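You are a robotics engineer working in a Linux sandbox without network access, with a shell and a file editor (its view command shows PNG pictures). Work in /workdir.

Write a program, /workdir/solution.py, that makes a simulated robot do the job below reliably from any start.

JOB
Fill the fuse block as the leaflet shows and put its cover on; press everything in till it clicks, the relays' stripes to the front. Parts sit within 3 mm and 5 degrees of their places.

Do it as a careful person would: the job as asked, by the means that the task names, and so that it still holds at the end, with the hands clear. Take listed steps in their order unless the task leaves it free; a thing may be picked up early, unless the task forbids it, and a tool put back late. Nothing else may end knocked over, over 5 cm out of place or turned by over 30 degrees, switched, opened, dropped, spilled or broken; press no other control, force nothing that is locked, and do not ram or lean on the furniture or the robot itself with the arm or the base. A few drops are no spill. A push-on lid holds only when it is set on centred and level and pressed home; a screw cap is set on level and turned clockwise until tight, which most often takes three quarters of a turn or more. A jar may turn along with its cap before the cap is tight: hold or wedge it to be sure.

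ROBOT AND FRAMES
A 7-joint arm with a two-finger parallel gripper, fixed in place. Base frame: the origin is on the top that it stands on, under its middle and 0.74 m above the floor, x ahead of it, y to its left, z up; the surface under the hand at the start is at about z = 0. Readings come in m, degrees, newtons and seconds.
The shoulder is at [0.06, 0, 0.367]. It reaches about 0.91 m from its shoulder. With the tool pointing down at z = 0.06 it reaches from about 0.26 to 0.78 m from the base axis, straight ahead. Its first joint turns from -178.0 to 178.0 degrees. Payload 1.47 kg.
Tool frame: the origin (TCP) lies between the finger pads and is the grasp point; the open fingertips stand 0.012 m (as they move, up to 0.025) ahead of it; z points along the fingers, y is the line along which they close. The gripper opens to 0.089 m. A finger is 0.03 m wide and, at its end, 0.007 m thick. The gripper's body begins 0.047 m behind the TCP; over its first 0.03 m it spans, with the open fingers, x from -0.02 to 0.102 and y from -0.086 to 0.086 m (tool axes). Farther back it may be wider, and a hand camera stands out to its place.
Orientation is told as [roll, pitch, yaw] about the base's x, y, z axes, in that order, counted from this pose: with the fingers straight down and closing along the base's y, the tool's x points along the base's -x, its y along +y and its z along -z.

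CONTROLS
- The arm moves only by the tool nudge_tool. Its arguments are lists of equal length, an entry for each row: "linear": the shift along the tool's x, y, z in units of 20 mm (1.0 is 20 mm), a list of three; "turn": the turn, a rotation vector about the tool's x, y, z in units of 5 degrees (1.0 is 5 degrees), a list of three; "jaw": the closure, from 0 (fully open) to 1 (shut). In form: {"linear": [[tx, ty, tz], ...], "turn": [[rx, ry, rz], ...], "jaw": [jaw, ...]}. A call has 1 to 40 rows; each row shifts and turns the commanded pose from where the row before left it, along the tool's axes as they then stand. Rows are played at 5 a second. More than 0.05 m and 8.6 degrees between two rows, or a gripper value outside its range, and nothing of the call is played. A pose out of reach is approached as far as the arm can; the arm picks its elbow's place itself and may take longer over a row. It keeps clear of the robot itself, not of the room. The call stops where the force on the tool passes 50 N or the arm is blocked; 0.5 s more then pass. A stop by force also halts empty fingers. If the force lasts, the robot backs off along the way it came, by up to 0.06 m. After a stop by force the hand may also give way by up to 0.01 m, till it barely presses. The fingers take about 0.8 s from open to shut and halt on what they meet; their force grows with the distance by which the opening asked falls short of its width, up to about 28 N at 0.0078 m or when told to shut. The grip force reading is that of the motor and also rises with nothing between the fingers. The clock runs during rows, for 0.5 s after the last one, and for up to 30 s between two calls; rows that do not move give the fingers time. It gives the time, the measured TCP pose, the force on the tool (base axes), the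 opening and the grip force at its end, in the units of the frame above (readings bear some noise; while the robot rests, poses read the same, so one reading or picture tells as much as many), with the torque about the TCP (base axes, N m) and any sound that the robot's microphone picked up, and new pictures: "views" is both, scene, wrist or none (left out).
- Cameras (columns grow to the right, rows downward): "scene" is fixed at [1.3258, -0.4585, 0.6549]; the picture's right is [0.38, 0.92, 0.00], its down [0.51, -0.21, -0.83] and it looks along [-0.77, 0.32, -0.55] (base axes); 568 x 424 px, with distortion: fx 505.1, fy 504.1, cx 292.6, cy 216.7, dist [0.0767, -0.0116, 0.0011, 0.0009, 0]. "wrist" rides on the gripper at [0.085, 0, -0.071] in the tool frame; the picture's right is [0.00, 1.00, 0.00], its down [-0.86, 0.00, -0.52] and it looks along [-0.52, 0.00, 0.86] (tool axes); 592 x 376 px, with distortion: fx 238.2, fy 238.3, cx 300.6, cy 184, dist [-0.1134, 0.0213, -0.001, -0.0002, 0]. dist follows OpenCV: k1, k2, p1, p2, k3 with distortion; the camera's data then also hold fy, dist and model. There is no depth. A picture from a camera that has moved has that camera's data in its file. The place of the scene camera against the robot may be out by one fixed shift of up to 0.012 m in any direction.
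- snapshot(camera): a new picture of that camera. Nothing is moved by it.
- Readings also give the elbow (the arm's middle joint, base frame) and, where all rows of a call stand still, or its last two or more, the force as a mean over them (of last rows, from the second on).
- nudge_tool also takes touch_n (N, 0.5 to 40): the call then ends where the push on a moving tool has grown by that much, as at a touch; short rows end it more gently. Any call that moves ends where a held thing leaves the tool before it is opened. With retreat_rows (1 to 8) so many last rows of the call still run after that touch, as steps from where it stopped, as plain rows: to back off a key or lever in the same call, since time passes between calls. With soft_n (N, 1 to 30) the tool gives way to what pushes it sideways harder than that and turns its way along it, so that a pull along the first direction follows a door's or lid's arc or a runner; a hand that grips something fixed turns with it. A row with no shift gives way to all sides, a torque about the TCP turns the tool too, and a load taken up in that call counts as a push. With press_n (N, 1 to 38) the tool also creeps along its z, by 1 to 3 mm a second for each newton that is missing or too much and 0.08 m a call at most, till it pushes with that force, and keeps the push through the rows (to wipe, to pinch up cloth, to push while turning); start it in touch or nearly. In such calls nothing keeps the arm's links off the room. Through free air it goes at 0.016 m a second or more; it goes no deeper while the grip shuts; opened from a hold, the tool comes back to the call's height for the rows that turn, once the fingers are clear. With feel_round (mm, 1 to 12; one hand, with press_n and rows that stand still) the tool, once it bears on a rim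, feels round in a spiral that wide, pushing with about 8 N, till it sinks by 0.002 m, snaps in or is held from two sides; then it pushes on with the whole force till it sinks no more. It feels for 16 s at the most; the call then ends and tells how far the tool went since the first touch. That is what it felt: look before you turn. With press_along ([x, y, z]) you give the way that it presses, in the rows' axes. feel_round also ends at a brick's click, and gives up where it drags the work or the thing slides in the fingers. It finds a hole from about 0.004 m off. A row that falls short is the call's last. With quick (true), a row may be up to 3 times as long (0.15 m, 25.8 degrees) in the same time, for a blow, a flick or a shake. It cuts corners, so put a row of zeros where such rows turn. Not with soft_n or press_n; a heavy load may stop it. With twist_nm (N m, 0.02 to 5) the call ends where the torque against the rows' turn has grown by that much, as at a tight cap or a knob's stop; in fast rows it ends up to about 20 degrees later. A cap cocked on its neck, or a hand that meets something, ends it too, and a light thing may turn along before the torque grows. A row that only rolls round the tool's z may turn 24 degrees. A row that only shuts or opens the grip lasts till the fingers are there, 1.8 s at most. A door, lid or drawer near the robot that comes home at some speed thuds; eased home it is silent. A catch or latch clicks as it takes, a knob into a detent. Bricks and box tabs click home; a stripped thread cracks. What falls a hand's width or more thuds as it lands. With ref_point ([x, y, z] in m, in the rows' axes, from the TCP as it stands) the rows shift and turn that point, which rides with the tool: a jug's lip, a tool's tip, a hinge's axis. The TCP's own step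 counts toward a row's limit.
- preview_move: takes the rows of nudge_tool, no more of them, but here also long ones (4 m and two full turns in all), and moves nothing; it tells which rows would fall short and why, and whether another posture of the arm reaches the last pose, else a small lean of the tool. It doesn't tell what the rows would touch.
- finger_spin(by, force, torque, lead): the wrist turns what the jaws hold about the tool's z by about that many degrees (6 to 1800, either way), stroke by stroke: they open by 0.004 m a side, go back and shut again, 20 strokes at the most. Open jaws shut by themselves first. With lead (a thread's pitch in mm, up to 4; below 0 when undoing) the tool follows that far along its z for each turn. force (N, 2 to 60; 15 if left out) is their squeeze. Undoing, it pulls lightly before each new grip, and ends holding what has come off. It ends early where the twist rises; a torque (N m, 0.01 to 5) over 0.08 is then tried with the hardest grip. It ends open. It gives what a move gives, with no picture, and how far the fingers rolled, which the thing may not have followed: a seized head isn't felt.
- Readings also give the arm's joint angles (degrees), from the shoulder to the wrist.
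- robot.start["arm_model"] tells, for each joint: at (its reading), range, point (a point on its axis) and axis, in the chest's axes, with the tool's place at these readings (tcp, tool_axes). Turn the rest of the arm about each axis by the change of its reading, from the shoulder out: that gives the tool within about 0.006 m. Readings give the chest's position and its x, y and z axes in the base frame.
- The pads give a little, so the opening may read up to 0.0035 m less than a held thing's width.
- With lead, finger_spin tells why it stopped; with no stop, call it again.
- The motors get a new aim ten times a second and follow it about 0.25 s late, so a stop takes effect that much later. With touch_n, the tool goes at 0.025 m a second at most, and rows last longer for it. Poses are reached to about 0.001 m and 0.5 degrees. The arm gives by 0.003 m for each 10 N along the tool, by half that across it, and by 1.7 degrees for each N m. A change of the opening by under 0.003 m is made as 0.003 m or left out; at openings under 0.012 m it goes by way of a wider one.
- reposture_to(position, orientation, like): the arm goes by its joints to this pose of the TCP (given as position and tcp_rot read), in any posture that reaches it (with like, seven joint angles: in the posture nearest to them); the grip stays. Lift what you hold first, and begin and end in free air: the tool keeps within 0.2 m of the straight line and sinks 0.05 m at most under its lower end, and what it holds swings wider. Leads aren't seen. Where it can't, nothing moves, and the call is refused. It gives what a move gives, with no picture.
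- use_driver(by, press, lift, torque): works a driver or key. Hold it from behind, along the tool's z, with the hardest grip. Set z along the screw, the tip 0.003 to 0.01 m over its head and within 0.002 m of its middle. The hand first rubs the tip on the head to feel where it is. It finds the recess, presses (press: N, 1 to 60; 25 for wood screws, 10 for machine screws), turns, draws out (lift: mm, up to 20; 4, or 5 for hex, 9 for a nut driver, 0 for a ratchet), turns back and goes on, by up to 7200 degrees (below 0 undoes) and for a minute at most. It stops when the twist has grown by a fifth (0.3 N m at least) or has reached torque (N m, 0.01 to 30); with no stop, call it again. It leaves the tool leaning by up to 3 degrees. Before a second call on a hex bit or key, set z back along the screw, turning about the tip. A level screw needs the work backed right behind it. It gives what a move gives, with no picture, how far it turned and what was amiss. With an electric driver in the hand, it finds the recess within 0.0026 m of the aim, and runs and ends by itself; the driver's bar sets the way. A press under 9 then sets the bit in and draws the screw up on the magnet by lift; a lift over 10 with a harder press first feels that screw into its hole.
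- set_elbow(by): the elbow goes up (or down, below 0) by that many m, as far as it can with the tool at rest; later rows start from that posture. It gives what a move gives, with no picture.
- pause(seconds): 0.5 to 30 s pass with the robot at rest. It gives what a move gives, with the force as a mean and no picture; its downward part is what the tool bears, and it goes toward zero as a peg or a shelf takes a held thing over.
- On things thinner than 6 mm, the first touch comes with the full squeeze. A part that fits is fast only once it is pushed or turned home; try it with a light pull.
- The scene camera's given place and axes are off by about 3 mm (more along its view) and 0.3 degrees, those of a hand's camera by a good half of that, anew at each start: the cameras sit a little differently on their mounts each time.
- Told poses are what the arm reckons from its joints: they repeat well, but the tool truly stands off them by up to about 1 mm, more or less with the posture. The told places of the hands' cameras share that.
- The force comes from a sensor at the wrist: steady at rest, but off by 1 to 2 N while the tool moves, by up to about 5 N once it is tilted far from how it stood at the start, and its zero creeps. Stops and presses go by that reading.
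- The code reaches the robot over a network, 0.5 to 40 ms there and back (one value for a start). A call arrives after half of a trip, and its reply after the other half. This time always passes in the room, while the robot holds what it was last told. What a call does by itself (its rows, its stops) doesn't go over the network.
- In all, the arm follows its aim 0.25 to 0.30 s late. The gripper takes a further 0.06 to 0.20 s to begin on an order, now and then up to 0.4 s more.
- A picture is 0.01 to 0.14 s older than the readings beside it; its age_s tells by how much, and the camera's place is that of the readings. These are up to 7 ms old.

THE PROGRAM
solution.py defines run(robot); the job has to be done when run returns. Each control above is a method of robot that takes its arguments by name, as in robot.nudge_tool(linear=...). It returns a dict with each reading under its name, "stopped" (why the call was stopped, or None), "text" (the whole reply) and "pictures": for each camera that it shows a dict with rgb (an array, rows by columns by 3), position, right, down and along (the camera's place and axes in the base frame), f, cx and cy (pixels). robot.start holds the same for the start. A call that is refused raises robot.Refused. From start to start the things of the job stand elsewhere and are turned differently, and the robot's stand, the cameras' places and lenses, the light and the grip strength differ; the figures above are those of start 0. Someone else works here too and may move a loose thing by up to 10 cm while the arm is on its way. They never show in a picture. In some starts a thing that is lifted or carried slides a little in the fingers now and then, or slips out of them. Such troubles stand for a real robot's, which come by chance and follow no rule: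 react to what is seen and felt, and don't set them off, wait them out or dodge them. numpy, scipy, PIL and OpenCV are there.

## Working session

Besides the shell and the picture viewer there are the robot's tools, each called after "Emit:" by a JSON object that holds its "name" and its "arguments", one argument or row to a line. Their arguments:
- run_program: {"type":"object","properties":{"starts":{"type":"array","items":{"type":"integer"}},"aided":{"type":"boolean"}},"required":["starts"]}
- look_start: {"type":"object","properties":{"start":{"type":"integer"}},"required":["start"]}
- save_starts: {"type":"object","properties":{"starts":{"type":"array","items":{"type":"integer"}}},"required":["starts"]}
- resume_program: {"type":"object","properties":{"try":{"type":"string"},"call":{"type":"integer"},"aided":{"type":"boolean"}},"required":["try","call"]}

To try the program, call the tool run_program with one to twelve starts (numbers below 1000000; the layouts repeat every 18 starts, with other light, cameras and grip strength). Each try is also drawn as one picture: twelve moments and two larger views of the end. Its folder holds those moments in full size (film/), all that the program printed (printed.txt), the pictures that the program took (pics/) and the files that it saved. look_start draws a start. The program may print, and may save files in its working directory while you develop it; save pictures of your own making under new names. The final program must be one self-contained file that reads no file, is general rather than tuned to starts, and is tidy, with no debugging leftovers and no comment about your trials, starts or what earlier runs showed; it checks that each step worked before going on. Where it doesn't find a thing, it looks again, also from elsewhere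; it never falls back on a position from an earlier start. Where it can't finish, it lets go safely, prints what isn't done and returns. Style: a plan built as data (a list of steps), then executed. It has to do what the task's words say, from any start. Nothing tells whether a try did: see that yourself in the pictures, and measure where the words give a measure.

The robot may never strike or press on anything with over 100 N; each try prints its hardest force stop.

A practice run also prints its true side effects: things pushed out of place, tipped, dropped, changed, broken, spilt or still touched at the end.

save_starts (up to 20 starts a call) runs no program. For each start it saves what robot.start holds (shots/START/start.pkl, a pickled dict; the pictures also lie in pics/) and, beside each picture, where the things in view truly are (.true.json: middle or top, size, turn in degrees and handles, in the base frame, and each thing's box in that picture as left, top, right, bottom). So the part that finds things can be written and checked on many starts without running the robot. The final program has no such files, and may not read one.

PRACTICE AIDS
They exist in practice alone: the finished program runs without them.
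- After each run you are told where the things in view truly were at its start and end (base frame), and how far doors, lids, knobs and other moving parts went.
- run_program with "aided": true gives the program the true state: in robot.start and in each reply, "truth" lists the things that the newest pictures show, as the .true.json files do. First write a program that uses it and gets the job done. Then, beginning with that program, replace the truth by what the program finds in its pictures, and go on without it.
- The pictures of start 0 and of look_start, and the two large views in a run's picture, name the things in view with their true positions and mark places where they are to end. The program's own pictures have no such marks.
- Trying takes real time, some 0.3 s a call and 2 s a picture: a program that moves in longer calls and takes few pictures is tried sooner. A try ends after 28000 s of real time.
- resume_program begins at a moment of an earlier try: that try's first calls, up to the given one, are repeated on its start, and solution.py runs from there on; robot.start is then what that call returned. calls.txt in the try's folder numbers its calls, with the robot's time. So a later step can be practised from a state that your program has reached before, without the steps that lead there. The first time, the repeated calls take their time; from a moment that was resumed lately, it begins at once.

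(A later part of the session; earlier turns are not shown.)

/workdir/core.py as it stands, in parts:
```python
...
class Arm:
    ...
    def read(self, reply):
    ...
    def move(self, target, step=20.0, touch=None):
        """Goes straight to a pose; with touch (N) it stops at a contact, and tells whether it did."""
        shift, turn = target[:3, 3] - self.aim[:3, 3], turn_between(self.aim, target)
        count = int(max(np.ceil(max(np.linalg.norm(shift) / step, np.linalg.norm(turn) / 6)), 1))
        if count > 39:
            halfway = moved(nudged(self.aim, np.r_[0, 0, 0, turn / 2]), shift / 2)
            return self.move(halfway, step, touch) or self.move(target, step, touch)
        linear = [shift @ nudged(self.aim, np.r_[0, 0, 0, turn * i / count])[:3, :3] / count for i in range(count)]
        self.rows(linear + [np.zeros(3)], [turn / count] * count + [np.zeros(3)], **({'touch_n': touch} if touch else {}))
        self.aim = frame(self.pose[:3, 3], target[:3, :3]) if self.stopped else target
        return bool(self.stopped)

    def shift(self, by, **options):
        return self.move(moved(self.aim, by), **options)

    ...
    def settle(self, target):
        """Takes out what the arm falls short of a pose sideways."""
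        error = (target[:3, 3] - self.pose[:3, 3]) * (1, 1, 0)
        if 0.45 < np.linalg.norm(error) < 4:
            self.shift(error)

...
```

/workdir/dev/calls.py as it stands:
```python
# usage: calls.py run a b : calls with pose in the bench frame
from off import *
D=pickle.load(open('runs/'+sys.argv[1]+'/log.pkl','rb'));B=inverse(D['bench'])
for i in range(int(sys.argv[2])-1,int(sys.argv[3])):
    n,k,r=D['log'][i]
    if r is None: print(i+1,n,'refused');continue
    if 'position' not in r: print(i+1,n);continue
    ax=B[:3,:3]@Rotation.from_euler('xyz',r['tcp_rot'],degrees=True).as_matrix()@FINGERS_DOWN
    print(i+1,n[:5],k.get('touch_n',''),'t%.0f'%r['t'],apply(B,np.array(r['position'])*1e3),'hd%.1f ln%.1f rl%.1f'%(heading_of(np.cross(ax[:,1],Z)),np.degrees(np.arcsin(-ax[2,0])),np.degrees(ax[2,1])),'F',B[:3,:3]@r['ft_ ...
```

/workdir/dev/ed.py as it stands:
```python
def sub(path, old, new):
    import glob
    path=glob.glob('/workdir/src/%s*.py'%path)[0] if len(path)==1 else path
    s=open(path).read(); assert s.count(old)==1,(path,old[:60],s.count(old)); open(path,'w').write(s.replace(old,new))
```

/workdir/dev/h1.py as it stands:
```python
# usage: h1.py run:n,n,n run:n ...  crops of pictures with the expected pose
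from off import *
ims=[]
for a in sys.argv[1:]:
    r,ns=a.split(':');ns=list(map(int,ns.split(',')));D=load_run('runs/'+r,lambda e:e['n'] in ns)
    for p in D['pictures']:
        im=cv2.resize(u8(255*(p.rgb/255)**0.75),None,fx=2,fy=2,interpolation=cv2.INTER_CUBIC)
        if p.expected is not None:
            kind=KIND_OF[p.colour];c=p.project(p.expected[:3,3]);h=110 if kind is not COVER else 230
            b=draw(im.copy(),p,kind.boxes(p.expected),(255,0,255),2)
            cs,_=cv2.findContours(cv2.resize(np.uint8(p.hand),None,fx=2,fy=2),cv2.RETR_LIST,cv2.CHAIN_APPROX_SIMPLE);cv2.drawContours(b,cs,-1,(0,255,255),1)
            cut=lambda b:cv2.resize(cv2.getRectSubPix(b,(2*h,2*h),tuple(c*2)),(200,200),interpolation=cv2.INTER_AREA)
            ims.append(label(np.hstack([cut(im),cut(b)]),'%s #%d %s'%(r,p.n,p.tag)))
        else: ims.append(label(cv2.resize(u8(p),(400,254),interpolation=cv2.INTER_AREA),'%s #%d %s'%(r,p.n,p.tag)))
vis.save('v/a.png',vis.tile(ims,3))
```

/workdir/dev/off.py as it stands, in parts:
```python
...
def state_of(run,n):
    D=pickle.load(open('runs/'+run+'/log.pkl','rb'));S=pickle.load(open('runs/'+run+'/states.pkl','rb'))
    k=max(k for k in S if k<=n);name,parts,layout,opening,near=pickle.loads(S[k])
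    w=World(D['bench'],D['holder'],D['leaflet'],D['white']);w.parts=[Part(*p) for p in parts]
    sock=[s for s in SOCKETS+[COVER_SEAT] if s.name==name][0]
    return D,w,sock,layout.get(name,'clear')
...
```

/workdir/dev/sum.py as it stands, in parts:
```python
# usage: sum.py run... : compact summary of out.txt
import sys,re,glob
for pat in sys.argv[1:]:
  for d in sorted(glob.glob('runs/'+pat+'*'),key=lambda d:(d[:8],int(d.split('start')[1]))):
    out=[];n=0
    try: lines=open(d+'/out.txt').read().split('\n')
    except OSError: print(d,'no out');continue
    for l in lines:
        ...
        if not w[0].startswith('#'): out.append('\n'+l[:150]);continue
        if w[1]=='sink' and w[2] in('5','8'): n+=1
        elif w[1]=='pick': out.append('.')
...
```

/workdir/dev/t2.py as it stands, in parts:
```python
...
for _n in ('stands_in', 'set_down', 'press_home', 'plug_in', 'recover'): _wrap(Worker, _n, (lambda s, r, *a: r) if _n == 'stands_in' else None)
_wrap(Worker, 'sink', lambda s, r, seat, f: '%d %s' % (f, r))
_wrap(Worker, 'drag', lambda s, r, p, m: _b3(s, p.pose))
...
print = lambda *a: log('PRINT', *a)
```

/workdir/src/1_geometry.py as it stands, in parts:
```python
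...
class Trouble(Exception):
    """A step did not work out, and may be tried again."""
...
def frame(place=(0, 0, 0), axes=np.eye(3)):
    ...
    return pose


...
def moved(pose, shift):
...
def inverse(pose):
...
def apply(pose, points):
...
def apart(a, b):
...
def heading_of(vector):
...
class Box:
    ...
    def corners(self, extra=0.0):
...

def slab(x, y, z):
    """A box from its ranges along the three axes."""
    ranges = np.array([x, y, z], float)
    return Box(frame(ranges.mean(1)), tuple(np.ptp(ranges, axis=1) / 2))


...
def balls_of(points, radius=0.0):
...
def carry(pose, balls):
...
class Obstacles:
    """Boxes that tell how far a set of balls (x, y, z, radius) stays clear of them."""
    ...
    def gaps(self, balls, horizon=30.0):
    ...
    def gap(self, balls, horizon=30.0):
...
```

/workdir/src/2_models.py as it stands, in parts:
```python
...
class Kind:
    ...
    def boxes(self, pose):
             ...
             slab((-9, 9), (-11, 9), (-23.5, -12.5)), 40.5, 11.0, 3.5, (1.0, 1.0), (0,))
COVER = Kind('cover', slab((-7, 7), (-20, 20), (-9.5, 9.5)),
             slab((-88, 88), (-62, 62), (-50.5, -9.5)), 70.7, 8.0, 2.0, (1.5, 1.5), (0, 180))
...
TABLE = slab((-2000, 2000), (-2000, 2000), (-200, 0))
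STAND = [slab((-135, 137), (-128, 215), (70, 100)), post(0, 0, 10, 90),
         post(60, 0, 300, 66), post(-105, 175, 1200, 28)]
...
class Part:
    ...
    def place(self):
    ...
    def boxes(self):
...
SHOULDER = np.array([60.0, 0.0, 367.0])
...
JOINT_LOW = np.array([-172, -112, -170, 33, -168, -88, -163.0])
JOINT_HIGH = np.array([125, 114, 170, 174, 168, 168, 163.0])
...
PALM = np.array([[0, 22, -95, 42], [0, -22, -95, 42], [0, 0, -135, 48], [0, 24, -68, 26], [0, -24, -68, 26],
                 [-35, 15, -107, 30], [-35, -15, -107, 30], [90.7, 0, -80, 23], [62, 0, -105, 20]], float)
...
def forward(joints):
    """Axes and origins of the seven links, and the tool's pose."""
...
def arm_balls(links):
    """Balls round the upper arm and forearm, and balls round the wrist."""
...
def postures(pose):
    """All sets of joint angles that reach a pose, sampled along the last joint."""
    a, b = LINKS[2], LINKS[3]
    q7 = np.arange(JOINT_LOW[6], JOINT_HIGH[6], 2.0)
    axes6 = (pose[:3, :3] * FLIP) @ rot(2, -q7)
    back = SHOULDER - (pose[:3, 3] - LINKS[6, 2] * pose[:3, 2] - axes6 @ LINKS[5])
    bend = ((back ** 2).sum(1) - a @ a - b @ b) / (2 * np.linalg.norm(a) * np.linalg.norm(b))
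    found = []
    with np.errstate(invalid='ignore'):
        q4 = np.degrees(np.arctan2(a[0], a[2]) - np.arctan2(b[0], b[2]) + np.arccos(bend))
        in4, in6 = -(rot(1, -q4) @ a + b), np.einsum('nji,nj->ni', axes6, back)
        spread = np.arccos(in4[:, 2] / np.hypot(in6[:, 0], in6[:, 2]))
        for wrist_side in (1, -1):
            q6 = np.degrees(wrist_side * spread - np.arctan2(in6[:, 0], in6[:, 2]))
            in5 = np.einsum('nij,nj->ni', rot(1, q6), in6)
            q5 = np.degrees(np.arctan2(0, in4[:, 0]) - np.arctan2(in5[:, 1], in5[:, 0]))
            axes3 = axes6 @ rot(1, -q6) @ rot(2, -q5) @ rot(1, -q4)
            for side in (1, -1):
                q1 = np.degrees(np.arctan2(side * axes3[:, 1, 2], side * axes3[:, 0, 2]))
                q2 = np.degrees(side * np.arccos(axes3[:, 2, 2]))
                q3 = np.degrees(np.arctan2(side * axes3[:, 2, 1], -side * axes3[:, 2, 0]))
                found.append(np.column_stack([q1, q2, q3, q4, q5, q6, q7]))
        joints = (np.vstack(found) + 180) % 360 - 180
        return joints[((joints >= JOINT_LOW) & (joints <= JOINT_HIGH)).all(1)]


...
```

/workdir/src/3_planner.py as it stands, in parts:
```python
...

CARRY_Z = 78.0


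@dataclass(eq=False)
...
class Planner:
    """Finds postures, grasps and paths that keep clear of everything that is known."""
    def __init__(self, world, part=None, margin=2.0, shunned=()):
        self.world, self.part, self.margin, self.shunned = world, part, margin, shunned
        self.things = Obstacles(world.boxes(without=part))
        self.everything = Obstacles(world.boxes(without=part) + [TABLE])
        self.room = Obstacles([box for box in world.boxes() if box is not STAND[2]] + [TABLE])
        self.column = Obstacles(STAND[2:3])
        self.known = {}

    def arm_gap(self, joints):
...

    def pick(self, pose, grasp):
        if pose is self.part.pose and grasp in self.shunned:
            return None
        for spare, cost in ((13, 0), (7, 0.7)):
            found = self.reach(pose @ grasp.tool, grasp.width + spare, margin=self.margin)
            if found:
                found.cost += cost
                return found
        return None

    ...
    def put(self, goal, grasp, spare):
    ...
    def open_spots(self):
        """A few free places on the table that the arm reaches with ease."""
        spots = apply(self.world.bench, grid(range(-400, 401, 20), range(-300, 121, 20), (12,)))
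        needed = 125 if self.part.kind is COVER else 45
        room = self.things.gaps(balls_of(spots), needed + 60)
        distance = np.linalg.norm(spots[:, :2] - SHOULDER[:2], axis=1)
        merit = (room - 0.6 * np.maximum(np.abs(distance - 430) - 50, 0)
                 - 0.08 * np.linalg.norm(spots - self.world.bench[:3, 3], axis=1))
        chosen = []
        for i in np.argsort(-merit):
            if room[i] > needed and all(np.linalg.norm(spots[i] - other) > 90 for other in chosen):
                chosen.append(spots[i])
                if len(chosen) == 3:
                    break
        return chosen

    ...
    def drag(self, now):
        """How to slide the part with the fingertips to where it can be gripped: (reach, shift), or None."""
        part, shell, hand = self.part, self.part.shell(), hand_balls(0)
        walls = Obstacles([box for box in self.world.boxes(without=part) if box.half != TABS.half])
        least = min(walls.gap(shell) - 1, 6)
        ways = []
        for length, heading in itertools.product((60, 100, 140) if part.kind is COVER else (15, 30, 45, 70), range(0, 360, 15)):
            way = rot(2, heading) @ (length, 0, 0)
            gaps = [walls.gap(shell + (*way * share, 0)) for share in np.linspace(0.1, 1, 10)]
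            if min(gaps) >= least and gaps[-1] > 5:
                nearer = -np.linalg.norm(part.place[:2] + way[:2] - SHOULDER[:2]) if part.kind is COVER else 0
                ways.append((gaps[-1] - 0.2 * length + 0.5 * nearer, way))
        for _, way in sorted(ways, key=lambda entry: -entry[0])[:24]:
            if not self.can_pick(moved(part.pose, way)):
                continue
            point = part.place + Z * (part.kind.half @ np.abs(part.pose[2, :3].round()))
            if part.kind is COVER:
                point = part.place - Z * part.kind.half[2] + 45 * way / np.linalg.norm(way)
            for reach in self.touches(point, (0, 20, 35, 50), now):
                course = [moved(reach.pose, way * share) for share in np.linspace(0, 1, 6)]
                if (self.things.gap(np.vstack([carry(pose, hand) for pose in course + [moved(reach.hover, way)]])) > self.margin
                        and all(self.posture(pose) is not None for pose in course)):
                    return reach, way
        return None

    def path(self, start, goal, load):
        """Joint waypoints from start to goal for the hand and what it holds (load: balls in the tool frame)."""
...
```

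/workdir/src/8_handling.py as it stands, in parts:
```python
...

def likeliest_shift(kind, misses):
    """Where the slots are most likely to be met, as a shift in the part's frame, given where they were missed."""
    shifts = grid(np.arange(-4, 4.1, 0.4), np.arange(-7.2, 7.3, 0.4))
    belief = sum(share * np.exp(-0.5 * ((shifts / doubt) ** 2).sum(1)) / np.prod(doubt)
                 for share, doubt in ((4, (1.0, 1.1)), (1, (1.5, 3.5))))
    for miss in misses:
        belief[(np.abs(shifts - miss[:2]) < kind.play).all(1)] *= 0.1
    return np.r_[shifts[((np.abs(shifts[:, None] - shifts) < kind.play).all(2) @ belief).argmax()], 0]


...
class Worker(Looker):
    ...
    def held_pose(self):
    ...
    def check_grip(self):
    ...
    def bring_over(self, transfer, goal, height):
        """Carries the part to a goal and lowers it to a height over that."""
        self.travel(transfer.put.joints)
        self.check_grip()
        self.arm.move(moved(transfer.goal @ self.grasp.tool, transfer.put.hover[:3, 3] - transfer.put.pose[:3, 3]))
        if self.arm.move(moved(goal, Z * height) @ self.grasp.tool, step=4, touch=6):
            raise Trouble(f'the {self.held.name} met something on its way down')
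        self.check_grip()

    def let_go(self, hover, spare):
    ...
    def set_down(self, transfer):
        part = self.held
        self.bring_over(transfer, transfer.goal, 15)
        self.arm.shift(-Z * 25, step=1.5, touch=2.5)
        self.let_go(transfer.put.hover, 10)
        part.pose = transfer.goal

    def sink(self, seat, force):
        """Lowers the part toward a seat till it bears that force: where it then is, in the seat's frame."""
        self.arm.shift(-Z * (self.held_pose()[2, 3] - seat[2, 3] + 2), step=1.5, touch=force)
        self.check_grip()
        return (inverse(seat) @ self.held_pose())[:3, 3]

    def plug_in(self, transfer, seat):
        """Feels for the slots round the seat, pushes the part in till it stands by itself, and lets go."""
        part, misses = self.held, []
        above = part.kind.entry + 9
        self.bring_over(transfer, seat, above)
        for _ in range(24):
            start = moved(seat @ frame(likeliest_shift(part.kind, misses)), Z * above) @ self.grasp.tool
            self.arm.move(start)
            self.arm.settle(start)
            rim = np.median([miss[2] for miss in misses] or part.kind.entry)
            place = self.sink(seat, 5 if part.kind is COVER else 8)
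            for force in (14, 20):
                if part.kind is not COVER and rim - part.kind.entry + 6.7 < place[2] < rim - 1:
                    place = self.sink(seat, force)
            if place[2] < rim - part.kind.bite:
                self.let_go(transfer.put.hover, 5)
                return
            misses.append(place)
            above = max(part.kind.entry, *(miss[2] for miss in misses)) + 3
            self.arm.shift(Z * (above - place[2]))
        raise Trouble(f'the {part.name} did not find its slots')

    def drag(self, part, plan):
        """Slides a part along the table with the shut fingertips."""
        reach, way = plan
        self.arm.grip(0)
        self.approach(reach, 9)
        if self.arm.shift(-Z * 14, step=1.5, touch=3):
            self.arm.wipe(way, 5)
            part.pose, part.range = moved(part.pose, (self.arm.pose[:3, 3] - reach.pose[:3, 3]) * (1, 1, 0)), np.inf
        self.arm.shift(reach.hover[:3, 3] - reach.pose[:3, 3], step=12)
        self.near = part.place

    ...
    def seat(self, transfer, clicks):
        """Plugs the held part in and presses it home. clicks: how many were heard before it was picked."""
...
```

```bash
cd /workdir && awk '{n=substr($1,2)+0} n>=415&&n<=455' runs/016_start17/out.txt | cut -c1-120; python3 dev/calls.py 016_start17 438 455 8 | grep -v snap; python3 dev/h1.py 016_start17:435,436,437,438,439,440,441,442,555,556; python3 - <<'E'
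import sys;sys.path.insert(0,'dev')
from off import *
for n in (430,545):
    D,w,s,c=state_of('016_start17',n);B=inverse(w.bench);print([(p.colour,apply(B,p.place)) for p in w.parts if not p.seated])
E
```

```text
#417 inspect True yellow lying [-137.5   68.2    3.4] LEAN err [0.3 1.4 0.1]
#423 drag [-90.7 116.8   3.4]
#427 inspect True yellow lying [-89.2 116.4   4.5] err [-0.3  1.3  0.5]
#432   there True clar 0.80 share 0.86
#434 pick w29/29.3 lean -48 final True goal standing d [ 0.  -0.  -1.5]
#435 REFUSED reposture_to it found no way there; nothing moved
#442 sink 8 [ 0.5  0.8 11.8]
#446 sink 8 [ 0.7 -0.8 12. ]
#450 sink 8 [-0.2 -0.7 12.1]
#454 sink 8 [-0.2  1.7  9.5]
#455 sink 14 [-0.2  1.7  9.5]
438 nudge  t698 [-20.4 -66.8 116. ] hd89.7 ln42.1 rl0.2 F [-1.1 -1.2 -1.4] w29.3  
439 nudge 6 t702 [-20.  -66.2  74.8] hd90.1 ln42.0 rl0.2 F [-1.3 -0.8 -1. ] w29.3  
440 nudge  t702 [-20.  -66.2  74.9] hd90.1 ln42.0 rl0.2 F [-1.2 -0.8 -1. ] w29.3  
441 nudge  t703 [-19.8 -67.6  74.7] hd90.1 ln42.0 rl0.2 F [-1.1 -0.9 -1.1] w29.3  
442 nudge 8 t706 [-20.4 -67.6  64.8] hd90.1 ln42.0 rl0.2 F [-1.1 -1.2 -1. ] w29.3 stopped  
443 nudge  t707 [-19.9 -67.1  68.8] hd90.1 ln42.0 rl0.2 F [-1.3 -0.9 -1.1] w29.3  
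444 nudge  t708 [-19.8 -64.9  68.7] hd90.1 ln42.0 rl0.2 F [-1.1 -0.8 -1.1] w29.3  
445 nudge  t709 [-19.2 -66.1  68.7] hd90.1 ln42.0 rl0.2 F [-1.1 -0.8 -1. ] w29.3  
446 nudge 8 t710 [-20.6 -66.   65. ] hd90.1 ln42.0 rl0.2 F [-1.1 -0.6 -0.7] w29.3 stopped  
447 nudge  t711 [-19.6 -66.   68.8] hd90.1 ln42.0 rl0.2 F [-1.2 -1.1 -1.4] w29.3  
448 nudge  t712 [-18.6 -66.6  68.7] hd90.1 ln42.0 rl0.2 F [-1.  -0.9 -1.3] w29.3  
449 nudge  t713 [-18.6 -66.5  68.7] hd90.1 ln42.0 rl0.2 F [-1.  -0.9 -1.3] w29.3  
450 nudge 8 t715 [-19.7 -66.1  65.1] hd90.1 ln42.0 rl0.2 F [-1.1 -0.9 -0.5] w29.3 stopped  
451 nudge  t716 [-19.  -66.1  68.3] hd90.1 ln42.0 rl0.2 F [-0.9 -0.9 -1.6] w29.3  
452 nudge  t717 [-18.5 -68.3  68.2] hd90.1 ln42.0 rl0.2 F [-1.  -0.7 -1.5] w29.3  
453 nudge  t718 [-18.6 -68.2  68.2] hd90.1 ln42.0 rl0.2 F [-1.  -0.7 -1.4] w29.3  
454 nudge 8 t721 [-19.7 -68.5  62.4] hd90.2 ln42.2 rl0.3 F [-0.7 -1.4  2.5] w29.3  
455 nudge 14 t723 [-19.7 -68.5  62.4] hd90.2 ln42.2 rl0.3 F [-0.7 -1.4  2.2] w29.3  
[('green', array([-287.1,  172.5,    4.5])), ('orange', array([-377.5,   -8.1,    4.5])), ('yellow', array([-90.7, 116.8,   3.4])), ('clear', array([386.4,  88. ,  50.6]))]
[('green', array([-287.1,  172.5,    4.5])), ('orange', array([-377.5,   -8.1,    4.5])), ('yellow', array([-90.7, 116.8,   3.4])), ('clear', array([386.4,  88. ,  50.6]))]
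```

```bash
cd /workdir && python3 - <<'E'
import sys;sys.path.insert(0,'dev')
from off import *
D,w,s,c=state_of('016_start17',454)
for n in (438,450,454,455,456,457):
    r=D['log'][n-1][2];j=np.array(r['joint angles']);links,pose=forward(j);limb,wr=arm_balls(links)
    print(n,j,pose[:3,3],'arm gap %.1f'%Planner(w).arm_gap(j),'stand',Obstacles(STAND).gaps(np.vstack([limb,wr,carry(pose,PALM)]),200).round(0),{k:v for k,v in r.items() if k not in('t','position','tcp_rot','ft_force','torque','gripper_width','grip_force','joint angles','elbow','chest position','chest axes','pictures','truth')})
print(STAND[0].corners().min(0),STAND[0].corners().max(0))
E
sed -n '454p' runs/016_start17/calls.txt | cut -c1-300
```

```text
438 [ 72.6   4.5  14.9 160.  -76.3  44.8 -22.1] [183.8 270.7 116. ] arm gap 30.0 stand [ 79. 133. 101.  78.  77.  80.  83.  77. 113.  74.  51.  81.  78.  47. 108.  95.  35.  57.] {'stopped': None, "joints allow a turn about the tool's z of": [190.0, -150.0]}
450 [ 75.2  18.3  11.3 155.5 -87.8  45.4  -9.3] [183.4 269.4  64.5] arm gap 30.0 stand [ 77. 112.  94.  95.  98.  97.  92.  76.  68.  42.   5.  36.  54.   8.  66.  48.  31.  34.] {'stopped': "stopped in row 6: the force on the tool changed by as much as was asked; the commanded pose now lies on the row's line, as far along as the tool got", "joints allow a turn about the tool's z of": [0.0, -20.0], 'stopped in row 6': "the force on the tool changed by as much as was asked; the commanded pose now lies on the row's line, as far along as the tool got"}
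454 [ 75.4  19.   11.6 155.2 -87.8  45.8  -8.6] [181.5 269.7  62.3] arm gap 30.0 stand [ 76. 111.  94.  94.  97.  96.  91.  74.  66.  41.   4.  34.  53.   7.  65.  46.  32.  34.] {'stopped': None, "joints allow a turn about the tool's z of": [0.0, -20.0]}
455 [ 75.4  19.   11.6 155.2 -87.8  45.8  -8.6] [181.5 269.7  62.3] arm gap 30.0 stand [ 76. 111.  94.  94.  97.  96.  91.  74.  66.  41.   4.  34.  53.   7.  65.  46.  32.  34.] {'stopped': None, "joints allow a turn about the tool's z of": [0.0, -20.0]}
456 [ 75.4  19.   11.6 155.2 -87.8  45.8  -8.6] [181.5 269.7  62.3] arm gap 30.0 stand [ 76. 111.  94.  94.  97.  96.  91.  74.  66.  41.   4.  34.  53.   7.  65.  46.  32.  34.] {'stopped': None, "joints allow a turn about the tool's z of": [0.0, -20.0]}
457 [ 75.1  17.5  11.7 155.9 -87.1  45.5  -9.8] [182.4 268.8  67.5] arm gap 30.0 stand [ 77. 113.  94.  93.  96.  95.  91.  74.  71.  42.   7.  38.  54.   8.  68.  50.  30.  33.] {'stopped': None, "joints allow a turn about the tool's z of": [0.0, -20.0]}
[-135. -128.   70.] [137. 215. 100.]
454 726.5 s nudge_tool
```

```bash
cd /workdir/dev && python3 - <<'E'
from ed import sub
sub('1','''def slab(x, y, z):
    """A box from its ranges along the three axes."""
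    ranges = np.array([x, y, z], float)
    return Box(frame(ranges.mean(1)), tuple(np.ptp(ranges, axis=1) / 2))''','''def slab(x, y, z, rounding=0.0):
    """A box from its ranges along the three axes."""
    ranges = np.array([x, y, z], float)
    return Box(frame(ranges.mean(1)), tuple(np.ptp(ranges, axis=1) / 2), rounding)''')
sub('2',"(-128, 215), (70, 100))","(-128, 215), (74, 100), 10)")
sub('2',"slab((-7, 7), (-20, 20)","slab((-7, 7), (-21, 21)")
sub('2',"""        return joints[((joints >= JOINT_LOW) & (joints <= JOINT_HIGH)).all(1)]
""","""        facing = np.cos(np.radians(joints[:, 0] - heading_of(pose[:3, 3] - 150 * pose[:3, 2] - SHOULDER))) > 0
        return joints[facing & ((joints >= JOINT_LOW) & (joints <= JOINT_HIGH)).all(1)]
""")
sub('2','''"""All sets of joint angles that reach a pose, sampled along the last joint."""''','''"""The sets of joint angles that reach a pose with the arm facing it, sampled along the last joint."""''')
sub('3',"""    def pick(self, pose, grasp):
        if pose is self.part.pose and grasp in self.shunned:
            return None
""","""    def liftable(self, pose):
        \"\"\"Whether nothing hangs over the part at a pose.\"\"\"
        key = pose.tobytes()
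        if key not in self.known:
            shell = balls_of(np.vstack([box.shell(20) for box in self.part.kind.boxes(pose)]))
            self.known[key] = min(self.overhang.gap(shell + (0, 0, rise, 0)) for rise in range(0, 101, 20)) > 2
        return self.known[key]

    def pick(self, pose, grasp):
        if pose is self.part.pose and grasp in self.shunned or not self.liftable(pose):
            return None
""")
sub('3',"        self.column = Obstacles(STAND[2:3])\n","        self.overhang, self.column = Obstacles(STAND[:1]), Obstacles(STAND[2:3])\n")
sub('3',"""                nearer = -np.linalg.norm(part.place[:2] + way[:2] - SHOULDER[:2]) if part.kind is COVER else 0
                ways.append((gaps[-1] - 0.2 * length + 0.5 * nearer, way))
""","""                unhandy = abs(np.linalg.norm((part.place + way - SHOULDER)[:2]) - EASY_RADIUS) * (part.kind is COVER)
                ways.append((gaps[-1] - 0.2 * length - 0.5 * unhandy, way))
""")
sub('3',"np.abs(distance - 430)","np.abs(distance - EASY_RADIUS)")
sub('3',"CARRY_Z = 78.0\n","CARRY_Z = 78.0\nEASY_RADIUS = 430.0\n")
sub('4',"""        self.aim = frame(self.pose[:3, 3], target[:3, :3]) if self.stopped else target
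        return bool(self.stopped)
""","""        short = bool(self.stopped) or apart(self.pose, target) > 3.5 + np.linalg.norm(self.force) / 2
        self.aim = frame(self.pose[:3, 3], target[:3, :3]) if short else target
        return short
""")
sub('4','''"""Goes straight to a pose; with touch (N) it stops at a contact, and tells whether it did."""''','''"""Goes straight to a pose, with touch (N) only as far as a contact, and tells whether it stopped short."""''')
sub('8',"""        \"\"\"Carries the part to a goal and lowers it to a height over that.\"\"\"
""","""        \"\"\"Carries the part to a goal, lowers it to a height over that, and tells whether it got down so far.\"\"\"
""")
sub('8',"""        if self.arm.move(moved(goal, Z * height) @ self.grasp.tool, step=4, touch=6):
            raise Trouble(f'the {self.held.name} met something on its way down')
        self.check_grip()
""","""        touched = self.arm.move(moved(goal, Z * height) @ self.grasp.tool, step=4, touch=5)
        self.check_grip()
        return not touched
""")
sub('8',"""        self.bring_over(transfer, transfer.goal, 15)
        self.arm.shift(-Z * 25, step=1.5, touch=2.5)
""","""        if self.bring_over(transfer, transfer.goal, 15):
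            self.arm.shift(-Z * 25, step=1.5, touch=2.5)
""")
s=open('../src/8_handling.py').read()
a=s.index("    def sink(self"); b=s.index("    def drag(self")
s=s[:a]+'''    def sink(self, seat, force):
        """Lowers the part toward a seat till it bears that force, and tells how far over the seat it then is."""
        self.arm.shift(-Z * (self.held_pose()[2, 3] - seat[2, 3] + 2), step=1, touch=force)
        self.check_grip()
        return self.held_pose()[2, 3] - seat[2, 3]

    def goes_in(self, seat):
        """Pushes the part down, and tells whether it is in its slots: there it gives way to a harder push."""
        kind, clicks = self.held.kind, self.arm.clicks
        first = height = self.sink(seat, 4)
        if height > STANDS_AT:
            height = self.sink(seat, 14)
        inside = self.arm.clicks > clicks or height < kind.entry - kind.bite or first - height > 1.6
        if inside and height > STANDS_AT and self.arm.clicks == clicks:
            self.sink(seat, 20)
        return inside

    def plug_in(self, transfer, seat):
        """Feels for the slots round the seat, pushes the part in till it stands by itself, and lets go."""
        part, misses = self.held, []
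        above = part.kind.entry + 10
        if not self.bring_over(transfer, seat, above):
            raise Trouble(f'the {part.name} met something on its way down')
        for _ in range(20):
            start = moved(seat @ frame(likeliest_shift(part.kind, misses)), Z * above) @ self.grasp.tool
            self.arm.move(start)
            self.arm.settle(start)
            if self.goes_in(seat):
                self.let_go(transfer.put.hover, 5)
                return
            misses.append((inverse(seat) @ self.held_pose())[:3, 3])
            above = max(part.kind.entry, misses[-1][2]) + 5
            self.arm.shift(Z * (above - misses[-1][2]))
        raise Trouble(f'the {part.name} did not find its slots')

'''+s[b:]
s=s.replace("def likeliest_shift","STANDS_AT = 6.7\n\n\ndef likeliest_shift",1)
open('../src/8_handling.py','w').write(s)
sub('/workdir/dev/t2.py',"'%d %s' % (f, r))","'%d %s' % (f, (inverse(seat) @ s.held_pose())[:3, 3] if f == 4 else round(r, 1)))")
sub('/workdir/dev/sum.py',"in('5','8')","in('4','5','8')")
E
cd .. && cat > dev/pk.sh <<'E'
#!/bin/bash
# usage: pk.sh run a b : log lines between two calls, pecks on one line
awk -v a=$2 -v b=$3 '{n=substr($1,2)+0} n>=a&&n<=b' /workdir/runs/$1/out.txt | grep -v "there True\|stands_in True\|  press\|  down" | sed 's/^#[0-9]* sink 4/ |/; s/^#[0-9]* sink [0-9]*/ /' | cut -c1-${4:-120} | awk '/^ /{printf "%s",$0;next}{print "";printf "%s",$0}' | tr -s ' '; echo
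E
chmod +x dev/pk.sh; dev/build.sh dev/hook.py dev/t2.py && python3 -c "import solution" && rm -f out.txt; cat dev/p2.py | head -30
```

```text
from off import *
def desc(t,w):
    R=t.pick.pose[:3,:3];lean=np.degrees(np.arcsin(-R[2,0]))
    return 'w%.0f l%.0f c%.1f/%.1f/%.1f'%(t.grasp.width,lean,t.grasp.cost,t.pick.cost,t.put.cost)
for i in map(int,sys.argv[1:]) if len(sys.argv)>1 else [0,1,2,3,4,5,6,7,8,9,10,11,12,13,14,15,16,17]:
  for flip in (0,180):
    w=world_of(i,flip);out=[];t0=time.time()
    for s in SOCKETS+[COVER_SEAT]:
        c=[p for p in w.parts if p.kind is s.kind and not p.seated]
        if not c: continue
        p=c[0];o=[];b=(inverse(w.bench)@p.pose)[:2,3]
        for k in range(5):
            t=Planner(w,p).route(s)
            if t is None:
                g=Planner(w,p).drag(np.zeros(7))
                if g is None: o.append('FAIL');break
                o.append('DRAG%s lean%.0f'%(g[1][:2]@w.bench[:2,:2],np.degrees(np.arcsin(-g[0].pose[2,0]))));p.pose=moved(p.pose,g[1]);continue
            p.pose=t.goal
            if t.final: o.append('' if t.grasp.cost+t.pick.cost+t.put.cost<2.5 else desc(t,w));break
            o.append('['+desc(t,w)+' '+rest_of(t.goal)[:2]+']')
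        p.pose=w.seats(s)[0];p.seated=True
        if 'DRAG' in ''.join(o) or 'FAIL' in ''.join(o): out.append('%s%s%s'%(s.name,np.round(b).astype(int),''.join(o)))
    print(i,flip,'%.0fs'%(time.time()-t0),' '.join(out),flush=True)
```

```bash
cd /workdir && (python3 dev/p2.py 0 1 2 3 4 5 6 7 8 > /tmp/a.txt & python3 dev/p2.py 9 10 11 12 13 14 15 16 17 > /tmp/b.txt; wait); cat /tmp/a.txt /tmp/b.txt | awk 'NF>3' | cut -c1-200
```

```text
0 0 2s F3[-343  124]DRAG[15.  0.] lean35[w34 l35 c1.2/0.1/0.0 ly]
0 180 2s F3[-341  136]DRAG[15.  0.] lean35[w34 l35 c1.2/0.1/0.0 ly]
1 0 2s F2[113  56]DRAG[ 0. 30.] lean-0 block[356 -17]DRAG[ 36.2 135.2] lean20
1 180 3s F2[122  47]DRAG[ 0. 15.] lean-0[w34 l-20 c1.4/0.4/0.0 ly] block[356 -17]DRAG[ 36.2 135.2] lean20
2 0 2s block[356 -10]DRAG[ -70.  -121.2] lean-35
2 180 2s block[356 -10]DRAG[ -70.  -121.2] lean-35
3 0 1s F2[-337   49]DRAG[15.  0.] lean35[w29 l-50 c1.0/0.5/0.3 ly]
3 180 1s F2[-331   39]DRAG[15.  0.] lean20
7 0 1s F8[-297  -47]DRAG[-21.2 -21.2] lean35
7 180 1s F8[-293  -35]DRAG[-21.2 -21.2] lean35[w29 l35 c0.4/0.1/0.0 ly]
8 0 1s F5[-337   30]DRAG[15.  0.] lean35 block[ 333 -162]DRAG[-140.    0.] lean-35
8 180 1s F5[-345   20]DRAG[15.  0.] lean35[w34 l20 c1.0/0.3/0.0 ly] block[ 333 -162]DRAG[-140.    0.] lean-35
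11 0 3s F2[-240  231]DRAG[-13.    7.5] lean-20[w29 l-20 c0.2/0.0/0.1 ly]
11 180 4s F2[-248  241]DRAG[-10.6  10.6] lean-20[w29 l20 c0.3/0.0/0.3 ly]
13 0 2s block[354  21]DRAG[-30.  52.] lean-35
13 180 2s block[354  21]DRAG[-30.  52.] lean-35
14 0 2s block[345 -15]DRAG[ 36.2 135.2] lean20
14 180 2s block[345 -15]DRAG[ 36.2 135.2] lean20
15 0 2s F6[-116  -27]DRAG[-18.1 -67.6] lean-0
15 180 2s F6[-110  -16]DRAG[-18.1 -67.6] lean-0[w29 l0 c0.0/0.0/0.0 ly]
16 0 1s block[344  72]DRAG[-52.  30.] lean-35
16 180 1s block[344  72]DRAG[-52.  30.] lean-35
```

```bash
cd /workdir; ls; ls src dev; wc -l src/*.py
```

```text
core.py
dev
pics
runs
shots
solution.py
src
start0
v
dev:
b1.py
build.sh
c1.py
calls.py
d1.py
d2.py
d3.py
d4.py
d5.py
d6.py
d7.py
d8.py
e1.py
e2.py
e3.py
e4.py
e5.py
e6.py
e7.pkl
e7.py
ed.py
fits.pkl
h1.py
h2.py
h3.py
hook.py
k1.py
l1.py
l2.py
l3.py
leaf.pkl
m1.py
m2.py
m3.py
m4.py
m5.py
m6.py
m7.py
mont.py
off.py
p1.py
p2.py
p3.py
p4.py
pk.sh
r1.py
stops.py
sum.py
t1.py
t2.py
vis.py
xlib.py

src:
1_geometry.py
2_models.py
3_planner.py
4_arm.py
5_picture.py
6_parts.py
7_worker.py
8_handling.py
  150 src/1_geometry.py
  218 src/2_models.py
  368 src/3_planner.py
   88 src/4_arm.py
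  273 src/5_picture.py
  312 src/6_parts.py
  158 src/7_worker.py
  286 src/8_handling.py
 1853 total
```

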